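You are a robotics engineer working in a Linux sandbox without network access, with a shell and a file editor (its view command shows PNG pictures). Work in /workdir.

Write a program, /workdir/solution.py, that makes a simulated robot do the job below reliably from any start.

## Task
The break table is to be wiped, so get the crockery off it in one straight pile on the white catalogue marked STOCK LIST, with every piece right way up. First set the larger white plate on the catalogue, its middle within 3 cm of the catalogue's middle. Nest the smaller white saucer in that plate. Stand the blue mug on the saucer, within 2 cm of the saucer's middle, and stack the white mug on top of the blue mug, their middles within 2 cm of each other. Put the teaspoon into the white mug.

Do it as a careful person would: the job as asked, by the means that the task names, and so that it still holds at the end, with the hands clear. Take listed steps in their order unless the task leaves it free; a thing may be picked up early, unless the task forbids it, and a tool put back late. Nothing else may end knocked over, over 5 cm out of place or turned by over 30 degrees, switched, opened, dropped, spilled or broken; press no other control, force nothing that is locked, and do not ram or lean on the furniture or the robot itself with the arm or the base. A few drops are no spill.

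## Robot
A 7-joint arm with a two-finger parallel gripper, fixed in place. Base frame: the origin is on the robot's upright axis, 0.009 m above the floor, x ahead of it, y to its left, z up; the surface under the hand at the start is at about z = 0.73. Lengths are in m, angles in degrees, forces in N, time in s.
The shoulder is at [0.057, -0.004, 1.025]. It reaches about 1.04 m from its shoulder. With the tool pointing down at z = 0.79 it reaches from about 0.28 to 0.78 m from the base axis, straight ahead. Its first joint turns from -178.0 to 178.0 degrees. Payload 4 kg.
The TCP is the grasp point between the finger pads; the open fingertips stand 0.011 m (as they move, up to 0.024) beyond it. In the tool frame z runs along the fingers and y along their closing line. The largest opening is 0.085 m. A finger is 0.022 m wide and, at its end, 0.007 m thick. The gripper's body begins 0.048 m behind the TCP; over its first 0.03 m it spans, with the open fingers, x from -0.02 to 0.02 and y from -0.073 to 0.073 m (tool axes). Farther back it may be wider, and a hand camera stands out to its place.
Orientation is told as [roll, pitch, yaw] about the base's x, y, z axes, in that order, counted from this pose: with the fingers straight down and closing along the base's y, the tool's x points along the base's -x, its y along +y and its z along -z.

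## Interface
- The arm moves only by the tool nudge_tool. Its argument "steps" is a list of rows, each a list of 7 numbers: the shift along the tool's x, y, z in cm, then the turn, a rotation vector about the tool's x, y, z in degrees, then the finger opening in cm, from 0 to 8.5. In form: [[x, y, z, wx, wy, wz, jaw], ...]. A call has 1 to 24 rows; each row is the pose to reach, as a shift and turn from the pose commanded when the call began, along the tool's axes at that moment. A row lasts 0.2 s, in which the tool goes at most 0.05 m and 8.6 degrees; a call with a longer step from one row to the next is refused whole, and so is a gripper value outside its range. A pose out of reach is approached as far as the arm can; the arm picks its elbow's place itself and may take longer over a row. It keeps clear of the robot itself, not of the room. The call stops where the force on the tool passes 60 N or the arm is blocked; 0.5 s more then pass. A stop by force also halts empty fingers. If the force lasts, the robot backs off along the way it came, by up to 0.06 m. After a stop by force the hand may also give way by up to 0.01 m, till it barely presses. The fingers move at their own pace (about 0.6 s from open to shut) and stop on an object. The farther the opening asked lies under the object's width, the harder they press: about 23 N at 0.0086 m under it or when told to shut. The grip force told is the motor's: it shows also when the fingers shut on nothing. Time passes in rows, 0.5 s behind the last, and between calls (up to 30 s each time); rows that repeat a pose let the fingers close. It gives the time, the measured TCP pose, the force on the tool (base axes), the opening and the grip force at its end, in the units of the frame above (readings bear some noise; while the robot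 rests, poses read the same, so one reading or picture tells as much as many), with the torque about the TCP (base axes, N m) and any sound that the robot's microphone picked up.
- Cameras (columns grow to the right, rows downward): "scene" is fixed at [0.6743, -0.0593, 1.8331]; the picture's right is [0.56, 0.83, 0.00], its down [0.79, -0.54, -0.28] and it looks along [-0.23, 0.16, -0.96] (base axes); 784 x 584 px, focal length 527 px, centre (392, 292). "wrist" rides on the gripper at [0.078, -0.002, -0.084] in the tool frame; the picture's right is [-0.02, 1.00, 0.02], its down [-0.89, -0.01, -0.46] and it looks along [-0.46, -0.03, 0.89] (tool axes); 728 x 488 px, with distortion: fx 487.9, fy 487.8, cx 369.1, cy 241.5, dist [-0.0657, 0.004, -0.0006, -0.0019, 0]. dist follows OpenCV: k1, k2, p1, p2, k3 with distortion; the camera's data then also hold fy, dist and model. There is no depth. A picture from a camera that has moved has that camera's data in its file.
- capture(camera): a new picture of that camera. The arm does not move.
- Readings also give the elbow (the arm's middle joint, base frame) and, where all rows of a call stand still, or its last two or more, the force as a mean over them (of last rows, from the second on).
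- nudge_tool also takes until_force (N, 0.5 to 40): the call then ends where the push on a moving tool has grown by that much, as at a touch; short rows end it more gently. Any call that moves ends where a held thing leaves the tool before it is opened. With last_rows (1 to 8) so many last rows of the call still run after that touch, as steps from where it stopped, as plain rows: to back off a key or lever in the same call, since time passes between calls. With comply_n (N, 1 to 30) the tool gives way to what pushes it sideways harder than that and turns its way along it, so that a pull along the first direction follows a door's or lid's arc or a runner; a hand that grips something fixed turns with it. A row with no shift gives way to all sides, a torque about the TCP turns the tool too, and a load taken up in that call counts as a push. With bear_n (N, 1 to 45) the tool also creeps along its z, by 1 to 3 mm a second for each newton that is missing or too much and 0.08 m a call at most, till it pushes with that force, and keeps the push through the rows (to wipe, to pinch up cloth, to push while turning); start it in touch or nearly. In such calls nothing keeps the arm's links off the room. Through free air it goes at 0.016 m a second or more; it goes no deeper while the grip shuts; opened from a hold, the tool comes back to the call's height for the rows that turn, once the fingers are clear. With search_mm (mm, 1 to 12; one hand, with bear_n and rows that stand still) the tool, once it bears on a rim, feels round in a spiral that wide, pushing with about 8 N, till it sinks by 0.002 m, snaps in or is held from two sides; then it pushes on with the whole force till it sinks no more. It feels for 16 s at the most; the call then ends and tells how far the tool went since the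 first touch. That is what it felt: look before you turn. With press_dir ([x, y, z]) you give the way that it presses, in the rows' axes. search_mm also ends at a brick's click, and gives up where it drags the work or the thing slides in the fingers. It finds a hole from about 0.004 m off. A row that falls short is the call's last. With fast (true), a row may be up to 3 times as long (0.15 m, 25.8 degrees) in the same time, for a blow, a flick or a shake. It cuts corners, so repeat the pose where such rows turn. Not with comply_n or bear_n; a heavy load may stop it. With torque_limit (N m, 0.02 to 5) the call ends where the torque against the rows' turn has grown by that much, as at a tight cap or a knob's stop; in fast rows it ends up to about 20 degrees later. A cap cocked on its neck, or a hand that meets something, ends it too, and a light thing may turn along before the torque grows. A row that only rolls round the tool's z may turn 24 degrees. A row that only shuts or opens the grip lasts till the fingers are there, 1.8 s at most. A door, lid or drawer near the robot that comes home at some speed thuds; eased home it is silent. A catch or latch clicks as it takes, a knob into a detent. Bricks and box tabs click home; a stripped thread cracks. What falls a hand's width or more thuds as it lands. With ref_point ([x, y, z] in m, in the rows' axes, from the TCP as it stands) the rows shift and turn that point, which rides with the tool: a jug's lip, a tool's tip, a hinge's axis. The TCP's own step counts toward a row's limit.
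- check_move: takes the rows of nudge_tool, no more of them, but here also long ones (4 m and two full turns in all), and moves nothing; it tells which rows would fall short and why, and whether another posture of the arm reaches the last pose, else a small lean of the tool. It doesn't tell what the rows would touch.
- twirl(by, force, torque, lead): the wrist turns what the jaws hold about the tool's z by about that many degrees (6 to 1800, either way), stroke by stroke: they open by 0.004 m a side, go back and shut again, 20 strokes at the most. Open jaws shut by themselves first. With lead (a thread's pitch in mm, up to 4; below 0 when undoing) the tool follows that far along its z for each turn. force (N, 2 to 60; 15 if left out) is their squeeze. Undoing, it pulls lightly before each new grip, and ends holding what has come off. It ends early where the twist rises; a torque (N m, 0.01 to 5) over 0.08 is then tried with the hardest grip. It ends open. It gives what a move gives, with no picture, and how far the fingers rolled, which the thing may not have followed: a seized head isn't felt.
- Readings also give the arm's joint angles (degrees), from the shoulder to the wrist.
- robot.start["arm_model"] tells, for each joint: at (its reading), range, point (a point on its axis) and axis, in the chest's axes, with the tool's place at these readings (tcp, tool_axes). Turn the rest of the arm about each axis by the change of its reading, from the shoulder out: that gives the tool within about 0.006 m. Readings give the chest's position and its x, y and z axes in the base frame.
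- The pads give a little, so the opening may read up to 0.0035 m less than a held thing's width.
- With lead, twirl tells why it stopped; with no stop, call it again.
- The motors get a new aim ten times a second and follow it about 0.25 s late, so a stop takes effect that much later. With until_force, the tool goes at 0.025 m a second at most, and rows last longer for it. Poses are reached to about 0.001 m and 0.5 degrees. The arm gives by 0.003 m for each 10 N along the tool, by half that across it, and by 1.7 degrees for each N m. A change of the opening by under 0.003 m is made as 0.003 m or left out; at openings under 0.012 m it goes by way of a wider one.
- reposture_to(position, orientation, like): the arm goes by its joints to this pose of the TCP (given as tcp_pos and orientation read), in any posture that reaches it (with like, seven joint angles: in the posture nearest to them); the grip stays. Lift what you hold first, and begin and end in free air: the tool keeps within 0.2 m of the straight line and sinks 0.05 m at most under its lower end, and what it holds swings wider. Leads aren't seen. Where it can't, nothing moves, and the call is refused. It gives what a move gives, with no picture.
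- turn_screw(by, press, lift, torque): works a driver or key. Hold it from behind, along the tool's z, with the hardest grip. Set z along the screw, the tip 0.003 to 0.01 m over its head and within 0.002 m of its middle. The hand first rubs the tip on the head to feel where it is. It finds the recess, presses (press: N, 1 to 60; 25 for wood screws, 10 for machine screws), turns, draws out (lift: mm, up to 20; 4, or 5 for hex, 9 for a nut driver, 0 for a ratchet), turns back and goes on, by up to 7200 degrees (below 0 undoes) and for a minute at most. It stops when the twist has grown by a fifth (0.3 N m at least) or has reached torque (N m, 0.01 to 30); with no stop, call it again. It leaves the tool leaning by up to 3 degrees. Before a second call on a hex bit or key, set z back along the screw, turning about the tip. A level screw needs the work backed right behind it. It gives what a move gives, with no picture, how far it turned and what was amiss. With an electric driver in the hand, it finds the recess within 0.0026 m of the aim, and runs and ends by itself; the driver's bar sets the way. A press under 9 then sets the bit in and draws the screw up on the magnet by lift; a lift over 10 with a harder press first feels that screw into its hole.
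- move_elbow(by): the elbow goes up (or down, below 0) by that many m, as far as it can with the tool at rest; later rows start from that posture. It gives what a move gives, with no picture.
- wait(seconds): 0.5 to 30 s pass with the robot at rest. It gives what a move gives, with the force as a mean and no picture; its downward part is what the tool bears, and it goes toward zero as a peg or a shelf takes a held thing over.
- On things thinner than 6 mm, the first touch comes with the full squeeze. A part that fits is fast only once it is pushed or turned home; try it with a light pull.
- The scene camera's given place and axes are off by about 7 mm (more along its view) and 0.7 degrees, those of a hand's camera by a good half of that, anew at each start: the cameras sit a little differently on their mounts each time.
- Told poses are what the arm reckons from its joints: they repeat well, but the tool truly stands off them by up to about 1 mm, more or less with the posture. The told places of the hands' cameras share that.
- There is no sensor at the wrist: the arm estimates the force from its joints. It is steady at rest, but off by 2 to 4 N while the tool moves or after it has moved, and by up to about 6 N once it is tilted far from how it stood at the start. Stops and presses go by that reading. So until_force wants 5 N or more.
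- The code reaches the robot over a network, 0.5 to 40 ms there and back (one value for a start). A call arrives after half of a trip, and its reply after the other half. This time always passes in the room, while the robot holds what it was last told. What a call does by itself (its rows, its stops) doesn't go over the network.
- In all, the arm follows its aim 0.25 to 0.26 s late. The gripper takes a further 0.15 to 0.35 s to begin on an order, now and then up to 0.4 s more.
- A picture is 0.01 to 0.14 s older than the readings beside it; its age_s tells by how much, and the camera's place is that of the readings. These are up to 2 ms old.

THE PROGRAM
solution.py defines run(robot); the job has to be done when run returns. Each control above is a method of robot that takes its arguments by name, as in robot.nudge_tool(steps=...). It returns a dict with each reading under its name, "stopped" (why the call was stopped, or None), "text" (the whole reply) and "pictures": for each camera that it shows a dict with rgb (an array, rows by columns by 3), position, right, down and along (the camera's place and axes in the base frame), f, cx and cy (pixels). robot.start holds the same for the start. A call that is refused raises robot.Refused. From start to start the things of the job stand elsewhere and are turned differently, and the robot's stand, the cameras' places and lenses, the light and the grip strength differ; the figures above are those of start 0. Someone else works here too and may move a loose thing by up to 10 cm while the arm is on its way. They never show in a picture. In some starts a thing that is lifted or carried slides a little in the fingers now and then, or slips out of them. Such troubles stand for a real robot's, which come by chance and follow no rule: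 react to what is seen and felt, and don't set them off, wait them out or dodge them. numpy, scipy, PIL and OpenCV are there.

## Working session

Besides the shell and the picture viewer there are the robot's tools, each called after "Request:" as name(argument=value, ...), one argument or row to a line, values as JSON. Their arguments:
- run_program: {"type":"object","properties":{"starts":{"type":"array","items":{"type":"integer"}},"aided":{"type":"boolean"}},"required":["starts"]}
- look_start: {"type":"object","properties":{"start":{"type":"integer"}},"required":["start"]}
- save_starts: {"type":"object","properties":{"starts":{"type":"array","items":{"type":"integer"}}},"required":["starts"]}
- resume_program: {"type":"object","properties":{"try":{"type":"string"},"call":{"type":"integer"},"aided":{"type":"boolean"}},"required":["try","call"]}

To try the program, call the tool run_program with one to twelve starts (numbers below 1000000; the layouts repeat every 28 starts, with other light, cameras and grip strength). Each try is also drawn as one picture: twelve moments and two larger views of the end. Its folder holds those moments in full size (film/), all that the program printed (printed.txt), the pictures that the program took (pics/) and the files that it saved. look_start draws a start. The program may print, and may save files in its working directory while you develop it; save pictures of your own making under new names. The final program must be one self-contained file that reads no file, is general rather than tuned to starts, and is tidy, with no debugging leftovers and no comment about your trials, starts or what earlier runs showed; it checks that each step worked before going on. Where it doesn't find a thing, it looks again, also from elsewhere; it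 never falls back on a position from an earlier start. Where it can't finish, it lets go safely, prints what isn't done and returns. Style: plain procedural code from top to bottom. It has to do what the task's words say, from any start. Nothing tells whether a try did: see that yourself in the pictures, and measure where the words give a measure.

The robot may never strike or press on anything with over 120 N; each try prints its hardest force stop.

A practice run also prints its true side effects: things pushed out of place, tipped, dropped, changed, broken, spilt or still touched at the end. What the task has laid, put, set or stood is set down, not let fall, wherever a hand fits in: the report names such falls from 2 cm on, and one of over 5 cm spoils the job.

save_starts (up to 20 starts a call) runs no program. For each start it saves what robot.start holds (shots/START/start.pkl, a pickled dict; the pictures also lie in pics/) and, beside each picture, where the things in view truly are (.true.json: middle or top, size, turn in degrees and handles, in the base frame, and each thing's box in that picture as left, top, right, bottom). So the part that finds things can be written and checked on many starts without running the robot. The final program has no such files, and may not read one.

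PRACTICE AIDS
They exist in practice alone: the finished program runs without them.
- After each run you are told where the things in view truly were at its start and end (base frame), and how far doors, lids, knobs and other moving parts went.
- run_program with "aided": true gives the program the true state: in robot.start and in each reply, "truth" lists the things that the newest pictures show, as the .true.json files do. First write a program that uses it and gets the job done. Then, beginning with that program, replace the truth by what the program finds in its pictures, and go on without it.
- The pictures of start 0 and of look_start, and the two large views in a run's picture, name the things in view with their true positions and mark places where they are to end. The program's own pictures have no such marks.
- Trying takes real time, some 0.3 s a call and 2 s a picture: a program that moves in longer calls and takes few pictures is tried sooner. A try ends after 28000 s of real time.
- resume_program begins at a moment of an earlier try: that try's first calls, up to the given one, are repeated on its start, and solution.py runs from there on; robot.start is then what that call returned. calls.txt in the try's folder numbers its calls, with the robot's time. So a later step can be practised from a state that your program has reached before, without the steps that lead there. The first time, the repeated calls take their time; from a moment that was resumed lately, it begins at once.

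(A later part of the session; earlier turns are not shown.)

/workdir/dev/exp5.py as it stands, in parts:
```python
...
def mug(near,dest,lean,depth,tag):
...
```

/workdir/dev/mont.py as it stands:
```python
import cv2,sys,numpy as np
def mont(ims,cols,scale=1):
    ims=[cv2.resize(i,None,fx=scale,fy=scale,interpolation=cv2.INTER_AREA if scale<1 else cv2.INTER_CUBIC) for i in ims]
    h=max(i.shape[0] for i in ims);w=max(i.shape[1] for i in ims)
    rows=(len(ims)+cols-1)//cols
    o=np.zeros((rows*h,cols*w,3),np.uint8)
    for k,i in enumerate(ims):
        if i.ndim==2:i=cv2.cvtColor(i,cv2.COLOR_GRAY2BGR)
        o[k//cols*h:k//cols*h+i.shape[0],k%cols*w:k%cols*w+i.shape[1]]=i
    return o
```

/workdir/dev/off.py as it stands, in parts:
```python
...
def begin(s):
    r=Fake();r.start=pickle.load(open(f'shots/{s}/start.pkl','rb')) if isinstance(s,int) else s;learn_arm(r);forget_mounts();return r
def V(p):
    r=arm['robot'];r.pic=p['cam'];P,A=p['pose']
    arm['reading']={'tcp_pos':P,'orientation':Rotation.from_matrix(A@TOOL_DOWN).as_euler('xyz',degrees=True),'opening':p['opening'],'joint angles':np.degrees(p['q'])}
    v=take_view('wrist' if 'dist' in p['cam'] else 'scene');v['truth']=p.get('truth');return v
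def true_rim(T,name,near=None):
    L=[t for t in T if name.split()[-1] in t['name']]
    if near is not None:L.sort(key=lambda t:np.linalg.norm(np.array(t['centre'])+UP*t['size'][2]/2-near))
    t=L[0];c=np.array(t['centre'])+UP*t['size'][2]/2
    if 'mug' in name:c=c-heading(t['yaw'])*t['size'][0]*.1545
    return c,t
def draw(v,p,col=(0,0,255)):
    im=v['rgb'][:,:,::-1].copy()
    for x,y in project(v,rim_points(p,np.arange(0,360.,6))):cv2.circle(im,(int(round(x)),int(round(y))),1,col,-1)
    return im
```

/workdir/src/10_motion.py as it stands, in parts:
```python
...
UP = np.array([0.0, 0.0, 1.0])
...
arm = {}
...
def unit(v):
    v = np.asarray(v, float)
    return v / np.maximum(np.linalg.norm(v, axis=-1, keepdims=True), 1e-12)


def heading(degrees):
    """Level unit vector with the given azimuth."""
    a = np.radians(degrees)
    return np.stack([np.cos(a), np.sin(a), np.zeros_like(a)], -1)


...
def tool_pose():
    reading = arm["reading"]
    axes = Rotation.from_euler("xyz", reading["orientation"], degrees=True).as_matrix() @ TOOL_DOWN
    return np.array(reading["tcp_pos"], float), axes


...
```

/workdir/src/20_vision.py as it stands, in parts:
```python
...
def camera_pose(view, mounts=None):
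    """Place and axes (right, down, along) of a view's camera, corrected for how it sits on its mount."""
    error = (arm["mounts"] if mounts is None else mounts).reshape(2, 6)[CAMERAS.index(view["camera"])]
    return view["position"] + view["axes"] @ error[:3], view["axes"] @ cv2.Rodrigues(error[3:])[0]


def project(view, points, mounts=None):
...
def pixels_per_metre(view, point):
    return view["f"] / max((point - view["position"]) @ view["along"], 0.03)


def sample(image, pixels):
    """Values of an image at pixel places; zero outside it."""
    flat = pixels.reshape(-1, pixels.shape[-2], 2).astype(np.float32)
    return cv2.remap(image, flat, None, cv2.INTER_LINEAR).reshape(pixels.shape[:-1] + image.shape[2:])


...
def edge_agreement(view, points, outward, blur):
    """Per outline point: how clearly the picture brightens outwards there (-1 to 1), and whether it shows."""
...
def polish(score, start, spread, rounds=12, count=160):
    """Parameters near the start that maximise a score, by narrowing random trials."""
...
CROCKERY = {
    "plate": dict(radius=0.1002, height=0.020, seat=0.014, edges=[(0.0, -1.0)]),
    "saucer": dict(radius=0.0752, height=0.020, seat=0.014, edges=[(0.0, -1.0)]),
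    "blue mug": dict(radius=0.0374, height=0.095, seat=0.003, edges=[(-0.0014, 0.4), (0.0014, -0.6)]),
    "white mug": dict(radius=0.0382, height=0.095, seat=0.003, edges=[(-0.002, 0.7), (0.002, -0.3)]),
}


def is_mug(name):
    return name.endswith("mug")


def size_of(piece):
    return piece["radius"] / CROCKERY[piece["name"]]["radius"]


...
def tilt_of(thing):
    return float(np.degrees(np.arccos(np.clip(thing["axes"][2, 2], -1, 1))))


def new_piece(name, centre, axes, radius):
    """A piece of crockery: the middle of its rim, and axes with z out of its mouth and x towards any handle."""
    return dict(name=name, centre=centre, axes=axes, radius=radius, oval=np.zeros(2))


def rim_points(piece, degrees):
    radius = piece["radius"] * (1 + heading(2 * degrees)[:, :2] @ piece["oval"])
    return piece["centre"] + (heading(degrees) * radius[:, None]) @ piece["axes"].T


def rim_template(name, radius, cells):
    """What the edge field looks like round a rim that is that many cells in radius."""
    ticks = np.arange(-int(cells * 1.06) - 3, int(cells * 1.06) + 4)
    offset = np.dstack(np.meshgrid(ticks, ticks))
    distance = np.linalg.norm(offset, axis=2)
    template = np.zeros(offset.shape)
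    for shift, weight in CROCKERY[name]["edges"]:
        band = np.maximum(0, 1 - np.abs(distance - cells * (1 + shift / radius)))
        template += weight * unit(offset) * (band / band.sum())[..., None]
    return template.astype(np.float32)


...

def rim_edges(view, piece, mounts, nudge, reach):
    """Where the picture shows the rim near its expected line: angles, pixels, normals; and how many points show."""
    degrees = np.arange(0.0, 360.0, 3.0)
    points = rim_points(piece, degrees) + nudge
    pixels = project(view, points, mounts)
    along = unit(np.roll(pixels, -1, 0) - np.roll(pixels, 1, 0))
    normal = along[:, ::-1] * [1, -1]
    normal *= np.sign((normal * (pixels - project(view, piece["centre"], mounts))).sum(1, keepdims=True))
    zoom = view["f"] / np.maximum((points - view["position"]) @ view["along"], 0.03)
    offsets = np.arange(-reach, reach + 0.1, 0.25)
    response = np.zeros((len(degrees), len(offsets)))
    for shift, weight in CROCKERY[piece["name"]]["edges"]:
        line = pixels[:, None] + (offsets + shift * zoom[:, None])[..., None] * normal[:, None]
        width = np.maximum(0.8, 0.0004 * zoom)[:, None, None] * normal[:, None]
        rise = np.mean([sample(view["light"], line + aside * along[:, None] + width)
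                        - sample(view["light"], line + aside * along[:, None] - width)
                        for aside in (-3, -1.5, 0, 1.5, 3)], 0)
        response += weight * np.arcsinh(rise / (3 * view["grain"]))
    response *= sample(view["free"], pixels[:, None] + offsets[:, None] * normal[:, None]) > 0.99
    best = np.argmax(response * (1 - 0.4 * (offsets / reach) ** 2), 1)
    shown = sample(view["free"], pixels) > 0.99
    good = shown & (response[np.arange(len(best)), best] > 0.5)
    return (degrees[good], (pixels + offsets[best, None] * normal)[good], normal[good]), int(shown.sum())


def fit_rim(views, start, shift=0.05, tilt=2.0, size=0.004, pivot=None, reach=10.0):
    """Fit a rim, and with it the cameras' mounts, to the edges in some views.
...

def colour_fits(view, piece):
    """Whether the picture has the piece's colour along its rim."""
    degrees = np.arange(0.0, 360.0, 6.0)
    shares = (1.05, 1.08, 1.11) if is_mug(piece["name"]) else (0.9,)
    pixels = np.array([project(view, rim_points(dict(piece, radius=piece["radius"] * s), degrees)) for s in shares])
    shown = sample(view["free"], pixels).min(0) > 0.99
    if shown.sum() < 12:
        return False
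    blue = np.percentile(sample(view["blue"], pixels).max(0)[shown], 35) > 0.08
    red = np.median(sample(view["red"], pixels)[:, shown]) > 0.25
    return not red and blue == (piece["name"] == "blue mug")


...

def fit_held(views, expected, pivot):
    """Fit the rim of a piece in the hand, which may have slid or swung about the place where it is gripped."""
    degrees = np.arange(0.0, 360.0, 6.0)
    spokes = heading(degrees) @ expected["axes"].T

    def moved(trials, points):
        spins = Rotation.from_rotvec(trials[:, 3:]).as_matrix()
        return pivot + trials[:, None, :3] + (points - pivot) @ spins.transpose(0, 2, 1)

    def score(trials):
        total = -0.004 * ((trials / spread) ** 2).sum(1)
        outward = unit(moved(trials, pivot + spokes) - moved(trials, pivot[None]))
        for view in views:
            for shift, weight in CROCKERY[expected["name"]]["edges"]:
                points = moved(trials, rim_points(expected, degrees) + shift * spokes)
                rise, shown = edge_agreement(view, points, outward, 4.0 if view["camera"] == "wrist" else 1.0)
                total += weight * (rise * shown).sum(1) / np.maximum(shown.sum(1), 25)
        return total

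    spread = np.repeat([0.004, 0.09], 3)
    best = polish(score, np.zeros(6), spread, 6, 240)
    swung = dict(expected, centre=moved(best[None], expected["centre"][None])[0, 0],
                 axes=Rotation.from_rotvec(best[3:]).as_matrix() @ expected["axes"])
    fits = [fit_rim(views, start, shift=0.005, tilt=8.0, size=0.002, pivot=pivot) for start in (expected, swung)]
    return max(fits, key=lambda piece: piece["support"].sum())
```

```bash
cd /workdir; cat > dev/t4.py <<'E'
exec(open('dev/off.py').read())
ims=[]
for s in(6,13,18,22,25):
    begin(s);P=pickle.load(open(f'runs/009_start{s}/p.pkl','rb'));arm['mounts'],arm['mount spread']=pickle.load(open(f'runs/009_start{s}/m.pkl','rb'))
    for tag,name in(('plateover','plate'),('saucerover','saucer'),('blueover','blue mug'),('whiteover','white mug')):
        i=[k for k,p in enumerate(P) if p['tag']==tag][0]
        v=V(P[i-1]);p,A=P[i-1]['pose'];c,t=true_rim(v['truth'],name,p);k=t['size'][0]/{'p':.2,'s':.15}.get(name[0],.116)
        pc=new_piece(name,c,np.eye(3),CROCKERY[name]['radius']*k)
        g=fit_rim([v],pc,shift=.002,tilt=1.);o=f"{s} {name:9s} pre {((g['centre']-c)*1e3).round(1)} {g['support']}"
        if s in(6,18):ims.append(draw(v,g)*(.6+.4*v['free'][...,None]))
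        vs=[V(P[i]),V(P[i+1])];p2,A2=P[i]['pose'];G=p-UP*.06 if is_mug(name) else p+A[:,2]*.05
        ex=dict(pc,centre=p2+A2@A.T@(c-G),axes=A2@A.T)
        c,t=true_rim(vs[0]['truth'],name,p2)
        for w in(vs[:1],vs):
            g=fit_held(w,ex,p2+A2[:,2]*.012);o+=f" | {((g['centre']-c)*1e3).round(1)} {tilt_of(g):.1f}/{t['tilt']} {g['support']} {g['surprise']:.1f}"
        print(o)
        if s in(6,18):ims+=[draw(v,g)*(.6+.4*v['free'][...,None]) for v in vs]
cv2.imwrite('/tmp/m.png',mont([i.astype(np.uint8) for i in ims],6,.42))
E
python3 dev/t4.py
```

```text
6 plate     pre [-0.8 -1.3  0.2] [1.] | [-1.1 -1.3  1.7] 3.1/3 [0.98] 0.1 | [ 1.4 -0.1  1.1] 3.0/3 [1. 1.] 1.4
6 saucer    pre [ 1.1 -0.5  0.6] [0.96] | [4.1 0.7 0.8] 1.4/2 [1.] 0.3 | [5.5 1.1 0.7] 1.3/2 [1.   0.73] 1.0
6 blue mug  pre [ 0.2 -0.4  0.4] [1.] | [-0.3 -1.4  1.5] 2.5/1 [0.94] 0.2 | [ 1.1 -0.9 -0.2] 2.6/1 [0.97 0.46] 3.2
6 white mug pre [-0.3  0.1  0.1] [0.97] | [-1.1 -0.1  3.1] 3.9/1 [0.97] 0.3 | [-0.6 -0.3  0.9] 2.1/1 [0.92 1.  ] 1.5
13 plate     pre [-0.3 -0.9  1.5] [1.] | [ 1.3 -1.1  2.5] 1.2/2 [1.] 0.0 | [ 2.  -0.5  2.3] 1.1/2 [1.   0.99] 0.2
13 saucer    pre [-0.2  0.1  1.6] [0.98] | [1.6 1.9 2. ] 1.2/2 [0.96] 0.2 | [2.5 2.4 1.8] 1.2/2 [0.96 0.73] 0.5
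13 blue mug  pre [-0.6 -0.2  1.5] [1.] | [-1.1 -1.   2.9] 2.0/1 [1.] 0.3 | [ 0.6 -0.4  0.9] 2.0/1 [1.   0.72] 3.0
13 white mug pre [-0.8  0.1  0.9] [0.93] | [-1.5 -1.   1.9] 1.2/0 [0.85] 0.2 | [-0.2 -1.8 -3. ] 4.8/0 [0.89 0.83] 1.2
18 plate     pre [ 0.7 -0.2 -0.4] [1.] | [ 2.1 -1.  -0.5] 3.2/3 [1.] 0.1 | [ 2.1 -1.3 -0.6] 3.0/3 [1.   0.95] 1.5
18 saucer    pre [0.6 0.6 0.1] [0.93] | [-0.6 -1.3  0.7] 1.5/1 [1.] 0.1 | [ 1.3 -0.4  0.2] 1.3/1 [1.   0.93] 1.7
18 blue mug  pre [-0.7 -1.1 -1.2] [1.] | [-1.3 -0.5 -0.6] 1.5/1 [0.95] 0.1 | [-1.6 -0.4 -0.3] 1.1/1 [0.94 1.  ] 0.6
18 white mug pre [-0.5 -0.  -1.3] [1.] | [-1.1  2.3  3.9] 3.8/0 [0.98] 0.0 | [-0.9  0.2 -0.1] 1.0/0 [0.98 1.  ] 0.3
22 plate     pre [-0.2 -0.5 -0.4] [1.] | [ 2.3 -0.4 -0.6] 1.6/3 [1.] 0.0 | [ 0.1  0.8 -0. ] 1.7/3 [1. 1.] 1.1
22 saucer    pre [-0.1  0.6  2. ] [0.97] | [2.9 2.5 2. ] 1.4/2 [0.97] 0.1 | [0.5 0.5 2.7] 1.5/2 [0.96 0.96] 1.1
22 blue mug  pre [-2.4  0.2  0.8] [1.] | [-2.6  1.  -1.1] 3.6/1 [0.98] 0.2 | [-2.1  1.2 -1.3] 3.3/1 [0.98 0.69] 1.9
22 white mug pre [-1.   2.4 -0.3] [0.91] | [-2.8  0.9 -0.6] 3.0/1 [0.94] 0.0 | [-2.8  1.1  0.1] 3.1/1 [0.96 0.94] 0.2
25 plate     pre [ 0.4 -1.2  0.8] [1.] | [ 8.1 -0.8 -0.9] 2.1/3 [1.] 0.1 | [ 3.5 -0.4  0.4] 2.3/3 [1.   0.83] 1.2
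25 saucer    pre [ 0.6 -0.8  1.6] [1.] | [ 1.2 -1.1  1.6] 1.1/2 [1.] 0.1 | [ 1.7 -0.6  1.7] 1.0/2 [1.   0.96] 1.0
25 blue mug  pre [ 0.1 -0.4  0.9] [1.] | [-0.2 -1.4  1.9] 0.7/0 [0.96] 0.1 | [-0.1 -1.1  2.1] 2.1/0 [0.96 0.5 ] 2.2
25 white mug pre [-0.1 -0.6  0.2] [0.93] | [-3.3 -2.1  3.8] 1.4/3 [0.88] 0.0 | [-2.3 -4.6 -6.1] 10.2/3 [0.81 1.  ] 2.1
```

View /tmp/m.png

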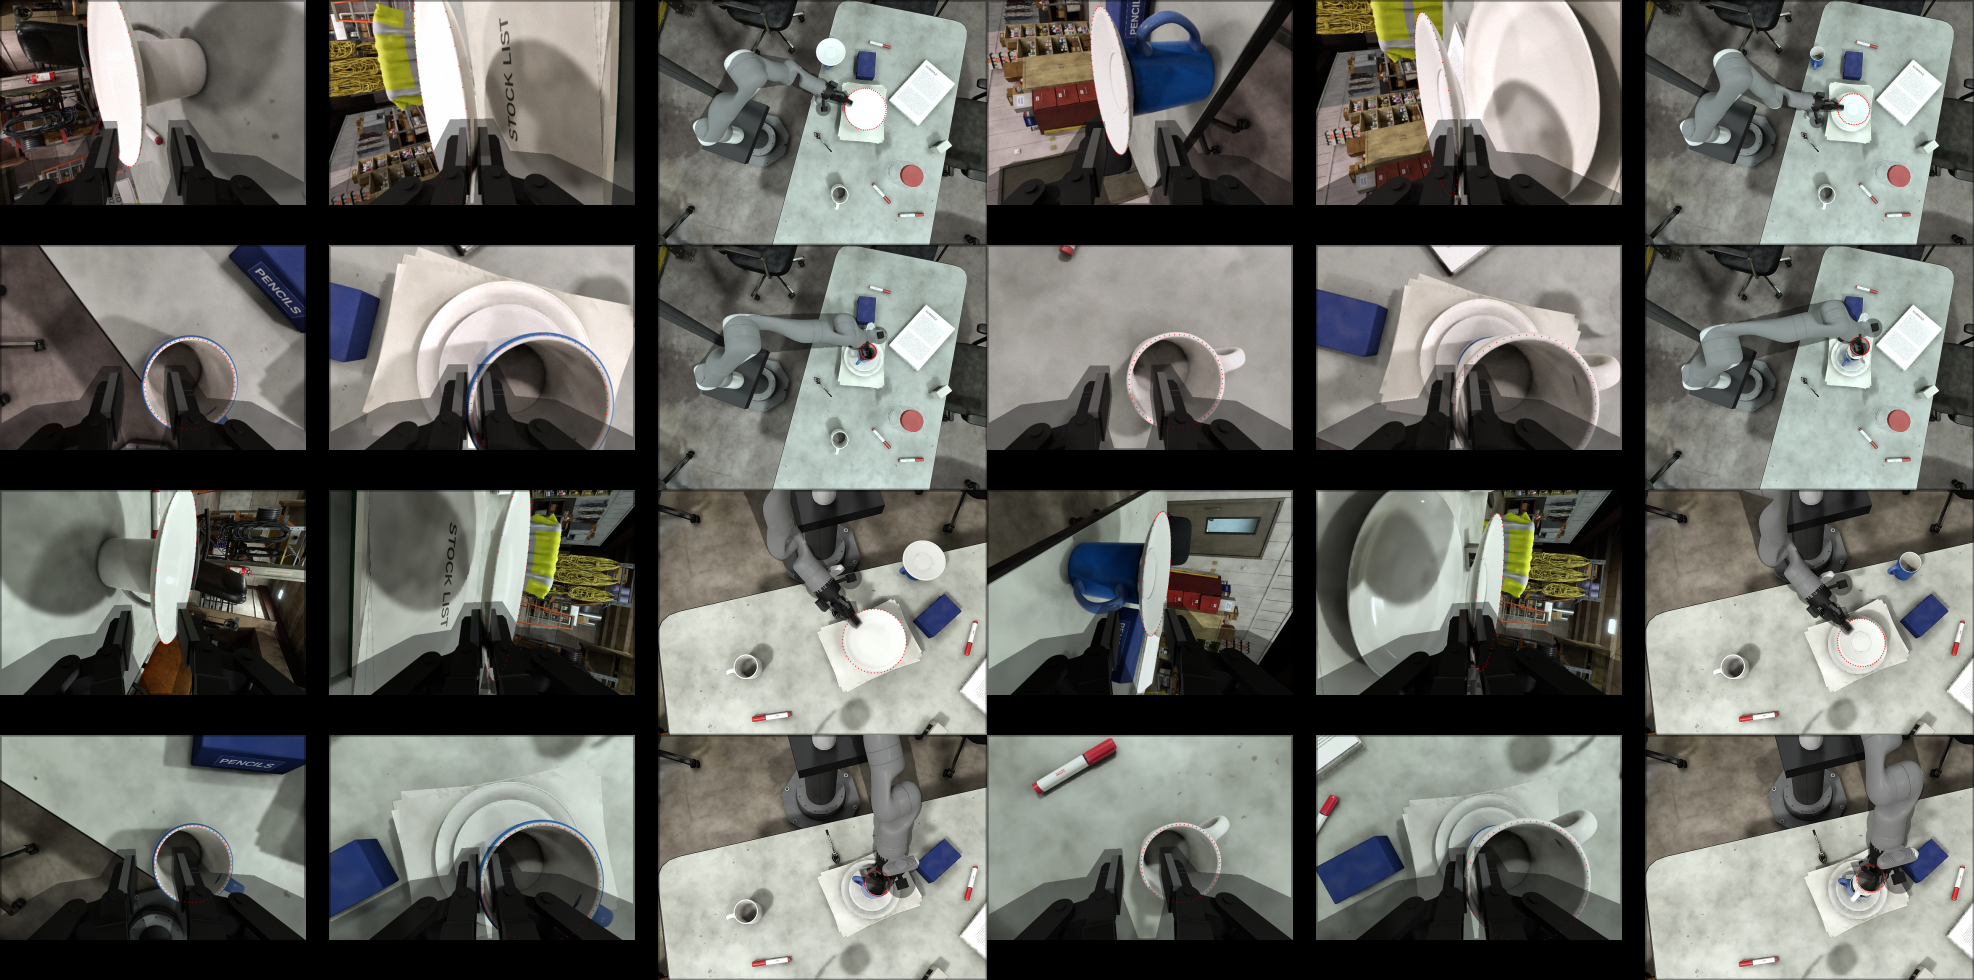

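```bash
cd /workdir; cat > dev/t5.py <<'E'
exec(open('dev/off.py').read())
ims=[];S={}
Rs=np.arange(.02,.0381,.0005);Ds=np.arange(.07,.0981,.001);deg=np.arange(0,360.,4)
for s in(6,13,18,22,25):
    begin(s);P=pickle.load(open(f'runs/009_start{s}/p.pkl','rb'));arm['mounts'],arm['mount spread']=pickle.load(open(f'runs/009_start{s}/m.pkl','rb'))
    for tag,name in(('B0','blue mug'),('W0','white mug'),('B1','blue mug')):
        ps=[p for p in P if p['tag']==tag];vs=[V(p) for p in ps];c,t=true_rim(vs[0]['truth'],name,ps[0]['pose'][0]+ps[0]['pose'][1][:,2]*.1);k=t['size'][0]/.116
        if t['tilt']:continue
        if tag!='B1':vs.append(V(P[[i for i,p in enumerate(P) if p['tag']==name.split()[0]+'over'][0]-1]))
        g=fit_rim(vs,new_piece(name,c,np.eye(3),CROCKERY[name]['radius']*k),shift=.005,tilt=.1)
        for v in vs[::2]:
            e=camera_pose(v)[0]
            pts=g['centre']+(heading(deg)*Rs[None,:,None,None]-UP*Ds[:,None,None,None])*k
            cr=e+(pts-e)*((g['centre'][2]-e[2])/(pts[...,2:]-e[2]));vis=np.linalg.norm(cr-g['centre'],axis=-1)<.034
            a,sh=edge_agreement(v,pts,heading(deg),1.5);S[name]=S.get(name,0)+np.array([(a*sh*vis).sum(-1),(sh*vis).sum(-1)])
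    for p in P:
        if p['tag'] in('blueover','whiteover') and 'dist' in p['cam']:ims.append(p['cam']['rgb'][180:,330:,::-1])
for n,a in S.items():
    m=a[0]/a[1];i,j=np.unravel_index(m.argmax(),m.shape);print(n,Ds[i],Rs[j],m.max());print(m[i]);print(m[:,j])
cv2.imwrite('/tmp/m.png',mont(ims[:8],4,1))
E
python3 dev/t5.py
```

```text
blue mug 0.08000000000000002 0.034000000000000016 0.9697278988934908
[-0.2  -0.23 -0.25 -0.26 -0.28 -0.29 -0.32 -0.36 -0.41 -0.46 -0.51 -0.56 -0.62 -0.66 -0.69 -0.7  -0.72 -0.72 -0.7  -0.66 -0.56 -0.34 -0.01  0.35  0.66  0.84  0.92  0.96  0.97  0.97  0.96  0.95  0.92
  0.89  0.85  0.81  0.78]
[0.94 0.95 0.95 0.96 0.96 0.96 0.97 0.97 0.97 0.97 0.97 0.97 0.97 0.96 0.95 0.95 0.94 0.93 0.92 0.91 0.88 0.84 0.79 0.72 0.65 0.59 0.52 0.46 0.39]
white mug 0.08100000000000002 0.03500000000000002 0.8869912344764118
[-0.13 -0.13 -0.13 -0.13 -0.14 -0.16 -0.19 -0.23 -0.27 -0.32 -0.37 -0.41 -0.45 -0.48 -0.5  -0.51 -0.53 -0.55 -0.56 -0.55 -0.49 -0.36 -0.1   0.22  0.49  0.69  0.8   0.85  0.88  0.88  0.89  0.88  0.87
  0.86  0.84  0.82  0.8 ]
[0.85 0.86 0.86 0.86 0.87 0.87 0.88 0.88 0.88 0.89 0.89 0.89 0.89 0.89 0.88 0.88 0.87 0.85 0.84 0.83 0.82 0.81 0.81 0.8  0.79 0.78 0.76 0.74 0.72]
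```

View /tmp/m.png

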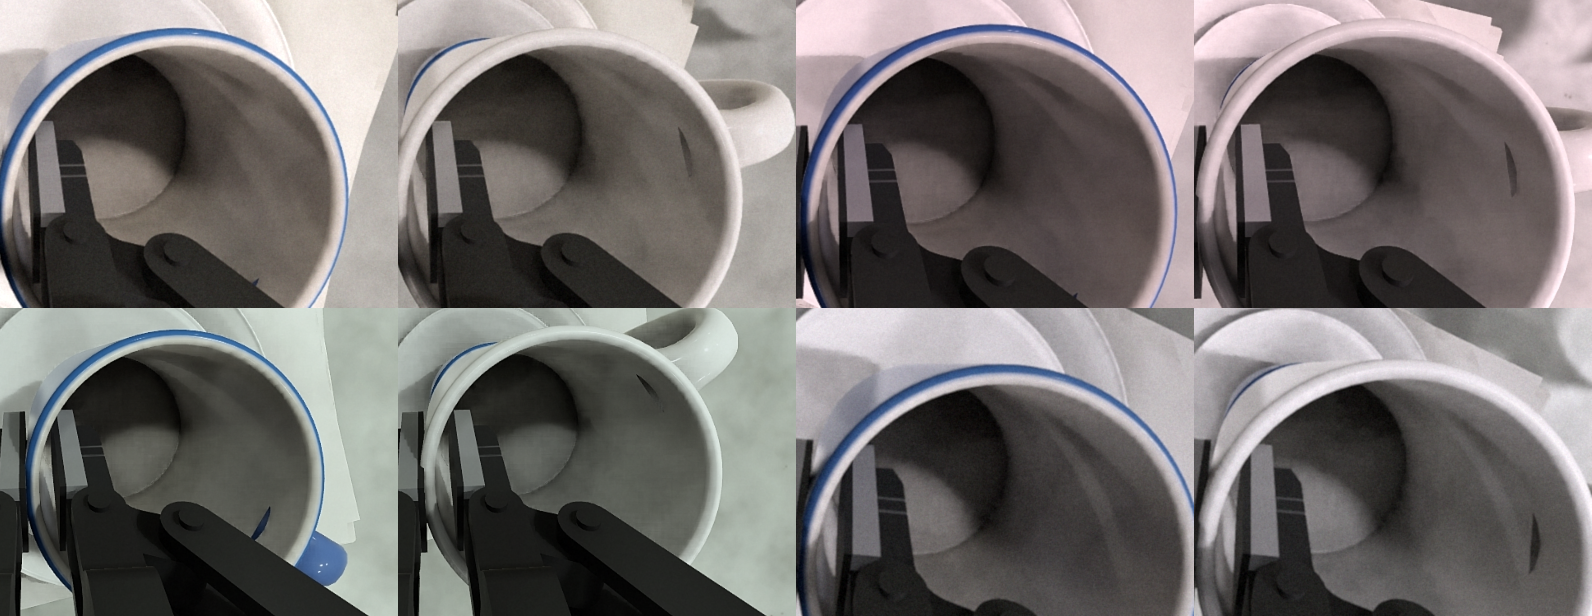

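```bash
cd /workdir; sed -i 's/    m=a\[0\]\/a\[1\];i,j/    m=a[0]\/a[1];m=np.roll(m,-2,1)-np.roll(m,2,1);m[:,:2]=m[:,-2:]=0;i,j/; s/;print(m\[i\]);print(m\[:,j\])/;print(m.max(1),Rs[m.argmax(1)]*1e3)/' dev/t5.py; python3 dev/t5.py
```

```text
blue mug 0.08200000000000002 0.031500000000000014 1.2533997172772038
[0.96 0.98 1.02 1.06 1.09 1.11 1.12 1.16 1.19 1.22 1.22 1.23 1.25 1.25 1.22 1.22 1.22 1.18 1.14 1.13 1.1  1.05 1.01 0.98 0.94 0.91 0.87 0.84 0.81] [30.  30.5 30.5 30.5 30.5 30.5 30.5 31.  31.  31.  31.  31.5 31.5 31.5 31.5 32.  32.  32.  32.5 32.5 32.5 32.5 33.  33.  33.  33.  33.  33.5 33.5]
white mug 0.07700000000000001 0.03100000000000001 1.092664568731132
[1.02 1.03 1.07 1.09 1.09 1.08 1.09 1.09 1.08 1.06 1.04 1.04 1.03 1.02 0.99 0.99 0.99 0.97 0.95 0.93 0.93 0.91 0.88 0.86 0.86 0.84 0.81 0.8  0.79] [30.  30.5 30.5 30.5 30.5 30.5 31.  31.  31.  31.  31.5 31.5 31.5 31.5 31.5 32.  32.  32.  32.  32.5 32.5 32.5 32.5 33.  33.  33.  33.  33.5 33.5]
```

```bash
cd /workdir; python3 - <<'E'
s=open('src/20_vision.py').read()
s=s.replace('''    "white mug": dict(radius=0.0382, height=0.095, seat=0.003, edges=[(-0.002, 0.7), (0.002, -0.3)]),
}
''','''    "white mug": dict(radius=0.0382, height=0.095, seat=0.003, edges=[(-0.002, 0.7), (0.002, -0.3)]),
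}
# The dark line round the floor inside a mug.
MUG_FLOOR = dict(radius=0.0315, depth=0.081, edges=[(-0.0009, -0.7), (0.0009, 0.7)])
''')
a=s.index("def rim_points(");b=s.index("def rim_template(")
s=s[:a]+'''def rim_points(piece, degrees, floor=False):
    """Points round the rim of a piece, or round its floor."""
    radius, depth = (MUG_FLOOR["radius"], MUG_FLOOR["depth"]) if floor else (CROCKERY[piece["name"]]["radius"], 0.0)
    points = heading(degrees) * radius * (1 + heading(2 * degrees)[:, :2] @ piece["oval"])[:, None] - depth * UP
    return piece["centre"] + size_of(piece) * points @ piece["axes"].T


def seen_through_mouth(view, mug, points):
    """Whether the camera can look at these points inside a mug."""
    eye, points = ((place - mug["centre"]) @ mug["axes"] for place in (view["position"], points))
    crossing = eye + (points - eye) * eye[2] / np.maximum(eye[2] - points[..., 2:], 1e-6)
    return np.linalg.norm(crossing, axis=-1) < 0.88 * mug["radius"]


'''+s[b:]
a=s.index("def rim_edges(");b=s.index("def colour_fits(")
s=s[:a]+'''def rim_edges(view, piece, floor, mounts, nudge, reach):
    """Where a picture shows a rim or floor within some pixels of its expected line, and how much of it is in view."""
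    degrees = np.arange(0.0, 360.0, 3.0)
    points = rim_points(piece, degrees, floor) + nudge
    pixels = project(view, points, mounts)
    along = unit(np.roll(pixels, -1, 0) - np.roll(pixels, 1, 0))
    normal = along[:, ::-1] * [1, -1]
    normal *= np.sign((normal * (pixels - project(view, points.mean(0), mounts))).sum(1, keepdims=True))
    zoom = view["f"] / np.maximum((points - view["position"]) @ view["along"], 0.03)
    offsets = np.arange(-reach, reach + 0.1, 0.25)
    response = np.zeros((len(degrees), len(offsets)))
    for shift, weight in (MUG_FLOOR if floor else CROCKERY[piece["name"]])["edges"]:
        line = pixels[:, None] + (offsets + shift * zoom[:, None])[..., None] * normal[:, None]
        width = np.maximum(0.8, (0.0008 if floor else 0.0004) * zoom)[:, None, None] * normal[:, None]
        rise = np.mean([sample(view["light"], line + aside * along[:, None] + width)
                        - sample(view["light"], line + aside * along[:, None] - width)
                        for aside in (-3, -1.5, 0, 1.5, 3)], 0)
        response += weight * np.arcsinh(rise / (3 * view["grain"]))
    response *= sample(view["free"], pixels[:, None] + offsets[:, None] * normal[:, None]) > 0.99
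    best = np.argmax(response * (1 - 0.4 * (offsets / reach) ** 2), 1)
    shown = (sample(view["free"], pixels) > 0.99) & (not floor or seen_through_mouth(view, piece, points))
    good = shown & (response[np.arange(len(best)), best] > 0.5)
    return (degrees[good], (pixels + offsets[best, None] * normal)[good], normal[good]), int(shown.sum())


def fit_rim(views, start, shift=0.05, tilt=2.0, size=0.004, pivot=None, reach=10.0, floor=False):
    """Fit a rim, and with it the cameras' mounts, to the edges in some views; for a mug also its floor, if asked.

    shift (m), tilt (degrees, about the pivot) and size (a share) tell how far off the start may be.
    The result's "support" is, per view and line, the share of the visible line that lies on an edge.
    """
    pivot = start["centre"] if pivot is None else pivot
    lines = [(k, on_floor) for on_floor in (False, True)[:1 + floor] for k in range(len(views))]
    slack = [0.7 + 0.0003 * pixels_per_metre(views[k], start["centre"]) for k, _ in lines]

    def unpack(x):
        spin = cv2.Rodrigues(x[3:6] * np.radians(tilt))[0]
        piece = dict(start, centre=pivot + spin @ (start["centre"] - pivot) + x[:3] * shift, axes=spin @ start["axes"],
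                     radius=start["radius"] * (1 + x[6] * size), oval=start["oval"] + x[7:9] * 0.003)
        return piece, arm["mounts"] + arm["mount spread"] @ x[9:21], x[21:].reshape(-1, 3) * 0.0005

    def edges_near(x, width):
        piece, mounts, nudges = unpack(x)
        return [rim_edges(views[k], piece, on_floor, mounts, nudges[k], width * px)
                for (k, on_floor), px in zip(lines, slack)]

    def misses(x):
        piece, mounts, nudges = unpack(x)
        return [((project(views[k], rim_points(piece, degrees, on_floor) + nudges[k], mounts) - pixels)
                 * normal).sum(1) / px for (k, on_floor), px, ((degrees, pixels, normal), _) in zip(lines, slack, edges)]

    x = np.zeros(21 + 3 * len(views))
    for width in np.geomspace(reach, 2.5, 7):
        edges = edges_near(x, width)
        miss = np.concatenate(misses(x))
        jacobian = np.column_stack([(np.concatenate(misses(x + 1e-3 * e)) - miss) / 1e-3 for e in np.eye(len(x))])
        change = np.zeros(len(x))
        for scale in (0.6, 0.4, 0.25, 0.25):
            weighted = jacobian.T / (1 + ((miss + jacobian @ change) / (scale * width)) ** 2) ** 2
            knowledge = weighted @ jacobian + np.eye(len(x))
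            change = -np.linalg.solve(knowledge, weighted @ miss + x)
        x += change
    piece, piece["mounts"], _ = unpack(x)
    piece["mount spread"] = arm["mount spread"] @ np.linalg.cholesky(np.linalg.inv(knowledge)[9:21, 9:21])
    edges = edges_near(x, 3.5)
    piece["support"] = np.array([(np.abs(miss) < 1).sum() / max(edge[1], 40) for miss, edge in zip(misses(x), edges)])
    piece["surprise"] = float(np.linalg.norm(x[9:]))
    return piece


'''+s[b:]
a=s.index("def fit_held(")
s=s[:a]+'''def fit_held(view, expected, pivot):
    """Fit a piece in the hand, which may have slid or swung about the place where it is gripped."""
    degrees = np.arange(0.0, 360.0, 6.0)
    spokes = heading(degrees) @ expected["axes"].T
    floor = is_mug(expected["name"])
    lines = [(rim_points(expected, degrees) + shift * spokes, weight)
             for shift, weight in CROCKERY[expected["name"]]["edges"]]
    if floor:
        points = rim_points(expected, degrees, floor)
        lines += [(points + 1.5 * shift * spokes, weight * seen_through_mouth(view, expected, points))
                  for shift, weight in MUG_FLOOR["edges"]]

    def moved(trials, points):
        spins = Rotation.from_rotvec(trials[:, 3:]).as_matrix()
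        return pivot + trials[:, None, :3] + (points - pivot) @ spins.transpose(0, 2, 1)

    def score(trials):
        total = -0.004 * ((trials / spread) ** 2).sum(1)
        outward = unit(moved(trials, pivot + spokes) - moved(trials, pivot[None]))
        for points, weight in lines:
            rise, shown = edge_agreement(view, moved(trials, points), outward, 4.0)
            total += (weight * rise * shown).sum(1) / np.maximum(shown.sum(1), 25)
        return total

    spread = np.repeat([0.004, 0.1], 3)
    best = polish(score, np.zeros(6), spread, 8, 320)
    swung = dict(expected, centre=moved(best[None], expected["centre"][None])[0, 0],
                 axes=Rotation.from_rotvec(best[3:]).as_matrix() @ expected["axes"])
    fits = [fit_rim([view], start, 0.005, 8.0, 0.002, pivot, floor=floor) for start in (expected, swung)]
    return max(fits, key=lambda piece: piece["support"].sum())
'''
open('src/20_vision.py','w').write(s)
E
sed -i 's/for w in(vs\[:1\],vs):/for w in(ex,dict(ex,axes=turn(A2[:,1],12)@ex["axes"],centre=ex["centre"]+[.003,0,.006])):/; s/fit_held(w,ex,/fit_held(vs[0],w,/' dev/t4.py; python3 dev/t4.py | cut -c1-12,40-
```

```text
6 plate      [-3.  -0.9  2.1] 3.1/3 [0.93] 0.3 | [-1.1 -1.6  1.8] 3.1/3 [1.] 0.2
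6 saucer     | [4.1 0.7 0.8] 1.4/2 [1.] 0.3 | [5.3 1.1 0.5] 1.3/2 [1.] 0.3
6 blue mug   [-0.4 -1.4  1.5] 2.0/1 [0.96 0.72] 0.0 | [-0.4 -1.4  1.4] 2.0/1 [0.96 0.72] 0.0
6 white mug  | [-1.2 -0.5  1.3] 1.6/1 [0.9  0.82] 0.1 | [-1.2 -0.5  1.2] 1.6/1 [0.92 0.85] 0.1
13 plate    | [ 1.3 -1.1  2.5] 1.2/2 [1.] 0.0 | [ 1.2 -1.2  2.5] 1.2/2 [1.] 0.0
13 saucer   ] | [2.3 2.3 1.9] 1.2/2 [0.94] 0.2 | [3.2 2.9 1.7] 1.1/2 [0.97] 0.2
13 blue mug | [-1.1 -1.   2.9] 1.7/1 [1.   0.82] 0.3 | [-1.2 -1.1  3.3] 1.7/1 [0.98 0.8 ] 0.0
13 white mug] | [-1.5 -0.9  1.9] 1.3/0 [0.85 0.9 ] 0.2 | [-1.7 -1.   2.4] 1.2/0 [0.82 0.9 ] 0.1
18 plate    | [ 1.6 -1.3 -0.4] 3.2/3 [1.] 0.1 | [ 2.2 -1.1 -0.5] 3.1/3 [1.] 0.1
18 saucer    [-0.6 -1.3  0.7] 1.5/1 [1.] 0.1 | [ 0.8 -0.6  0.4] 1.4/1 [1.] 0.1
18 blue mug | [-1.4 -0.5 -1.2] 1.2/1 [0.94 0.7 ] 0.1 | [-1.1 -0.1  1.2] 11.8/1 [0.71 0.23] 0.1
18 white mug| [-0.8  0.3 -0.5] 0.5/0 [1.   0.85] 0.0 | [-0.9  0.4  0.1] 0.5/0 [1.   0.85] 0.3
22 plate    | [ 2.7 -0.2 -0.7] 1.5/3 [1.] 0.1 | [ 3.2  0.6 -0.9] 1.5/3 [1.] 0.1
22 saucer   ] | [2.4 2.1 2.1] 1.4/2 [0.97] 0.1 | [2.7 2.3 2.1] 1.4/2 [0.97] 0.1
22 blue mug | [-2.9  1.5  1.7] 1.8/1 [0.98 0.7 ] 0.1 | [-2.8  1.4  1.5] 1.7/1 [0.98 0.7 ] 0.0
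22 white mug] | [-2.8  1.   0.2] 1.7/1 [0.96 0.85] 0.0 | [-2.8  1.   0.3] 1.8/1 [1.  0.8] 0.0
25 plate    | [ 8.1 -1.7 -0.9] 2.1/3 [0.96] 0.1 | [ 8.4 -1.3 -1. ] 2.0/3 [0.96] 0.1
25 saucer   | [ 1.2 -1.1  1.6] 1.1/2 [1.] 0.1 | [ 2.9 -0.5  1.4] 1.0/2 [1.] 0.0
25 blue mug | [-0.1 -1.3  1.6] 1.1/0 [0.96 0.75] 0.2 | [ 1.2 -4.  -3.9] 1.4/0 [0.81 0.75] 0.1
25 white mug] | [-1.1 -5.9 -7.3] 3.4/3 [0.7  0.68] 0.0 | [-3.1 -2.3  0.9] 4.2/3 [0.97 0.68] 0.0
```

```bash
cd /workdir; python3 - <<'E'
s=open('src/20_vision.py').read()
a=s.index("def fit_held(")
s=s[:a]+'''def fit_held(view, expected):
    """Fit a piece in the hand, which may have slid or swung between the pads; None if it doesn't show."""
    place, axes = tool_pose()
    pivot, random, fits = place + 0.012 * axes[:, 2], np.random.default_rng(0), []
    for doubt in np.minimum(np.arange(24) / 6, 1.3):
        spin = Rotation.from_rotvec(axes @ random.normal(0, [0.04, 0.16, 0.04]) * doubt).as_matrix()
        slide = axes @ random.normal([0, 0, 0.002], [0.004, 0.001, 0.004]) * doubt
        start = dict(expected, centre=pivot + slide + spin @ (expected["centre"] - pivot), axes=spin @ expected["axes"])
        fits.append(fit_rim([view], start, 0.005, 8.0, 0.002, pivot, 14.0, is_mug(expected["name"])))
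        if len(fits) > 2 and any(fit["support"][0] > 0.88 and fit["support"][-1] > 0.55 for fit in fits):
            break
    best = max(fits, key=lambda piece: piece["support"][0] + 0.3 * piece["support"][-1])
    return best if best["support"][0] > 0.65 else None
'''
open('src/20_vision.py','w').write(s)
E
sed -i 's/fit_held(vs\[0\],w,p2+A2\[:,2\]\*.012)/fit_held(vs[0],w)/' dev/t4.py; time python3 dev/t4.py | cut -c1-12,40-
```

```text
Traceback (most recent call last):
  File "/workdir/dev/t4.py", line 15, in <module>
    g=fit_held(vs[0],w);o+=f" | {((g['centre']-c)*1e3).round(1)} {tilt_of(g):.1f}/{t['tilt']} {g['support']} {g['surprise']:.1f}"
                                   ~^^^^^^^^^^
TypeError: 'NoneType' object is not subscriptable

real	0m1.473s
user	0m1.581s
sys	0m0.080s
```

```bash
cd /workdir; sed -i 's/g=fit_held(vs\[0\],w);/g=fit_held(vs[0],w) or dict(w,support=0,surprise=0);/' dev/t4.py; time python3 dev/t4.py | cut -c1-12,40-
```

```text
6 plate      [-4.3 -0.8  2.4] 3.2/3 [0.93] 0.3 | [ 2.9  1.5 12.7] 4.8/3 0 0.0
6 saucer     | [4.1 0.7 0.8] 1.4/2 [1.] 0.3 | [6.4 1.5 0.5] 1.3/2 [1.] 0.4
6 blue mug   [-0.4 -1.4  1.2] 1.9/1 [0.96 0.78] 0.2 | [-0.3 -1.4  1.4] 2.0/1 [0.94 0.75] 0.2
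6 white mug  | [-1.1 -0.5  1.1] 1.6/1 [0.89 0.82] 0.1 | [-0.9 -0.5  0.4] 1.6/1 [0.93 0.85] 0.4
13 plate    | [ 1.4 -1.   2.4] 1.2/2 [1.] 0.0 | [17.6 -1.7  4. ] 3.0/2 [0.72] 0.1
13 saucer   ] | [2.1 2.2 1.9] 1.2/2 [0.96] 0.2 | [4.  3.4 1.7] 1.2/2 [0.97] 0.3
13 blue mug | [-1.  -1.   2.9] 1.7/1 [1.   0.82] 0.3 | [-1.1 -1.1  3.2] 1.8/1 [1.  0.8] 0.2
13 white mug] | [-1.2 -0.8  1.2] 1.2/0 [0.88 0.9 ] 0.6 | [-1.2 -0.8  1.3] 1.3/0 [0.9 0.9] 0.6
18 plate    | [ 1.8 -1.1 -0.4] 3.2/3 [1.] 0.1 | [15.4 -3.7  0.6] 4.9/3 [0.75] 0.1
18 saucer    [-0.8 -1.3  0.7] 1.5/1 [1.] 0.1 | [ 9.5 -1.1  2.1] 3.6/1 [0.67] 0.1
18 blue mug | [-1.4 -0.5 -0.9] 1.3/1 [0.95 0.65] 0.1 | [-1.3 -0.5 -1.4] 1.4/1 [0.94 0.62] 0.2
18 white mug| [-0.8  0.2 -0.5] 0.5/0 [1.   0.82] 0.1 | [-0.8  0.2 -0.1] 0.5/0 [1.   0.82] 0.3
22 plate    | [ 1.8 -0.8 -0.4] 1.6/3 [1.] 0.1 | [ 3.6  1.2 11.2] 5.2/3 0 0.0
22 saucer   ] | [2.6 2.2 2. ] 1.4/2 [0.97] 0.1 | [7.8 5.6 0.9] 1.2/2 [0.97] 0.1
22 blue mug | [-2.6  1.2  0.9] 1.6/1 [0.98 0.72] 0.1 | [-2.6  1.3  0.8] 1.7/1 [0.98 0.72] 0.4
22 white mug] | [-2.7  1.   0.6] 1.8/1 [1.  0.8] 0.2 | [-2.6  0.9 -0.4] 1.7/1 [0.96 0.85] 0.3
25 plate    | [ 3.4 -4.3  0.3] 2.3/3 [0.94] 0.1 | [ 24.1 -14.9   1.3] 3.7/3 [0.82] 0.1
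25 saucer   | [ 1.3 -1.1  1.6] 1.1/2 [1.] 0.1 | [3.7 0.5 1.2] 1.0/2 [1.] 0.2
25 blue mug | [-0.1 -1.3  1.7] 1.1/0 [0.96 0.75] 0.2 | [ 0.1 -1.3  1.2] 1.1/0 [0.96 0.72] 0.4
25 white mug] | [-3.1 -2.2  1.3] 4.2/3 [0.95 0.72] 0.1 | [-1.4 -5.1 -8.1] 18.0/3 [0.86 0.42] 1.0
real	0m34.612s
user	0m34.510s
sys	0m0.276s
```

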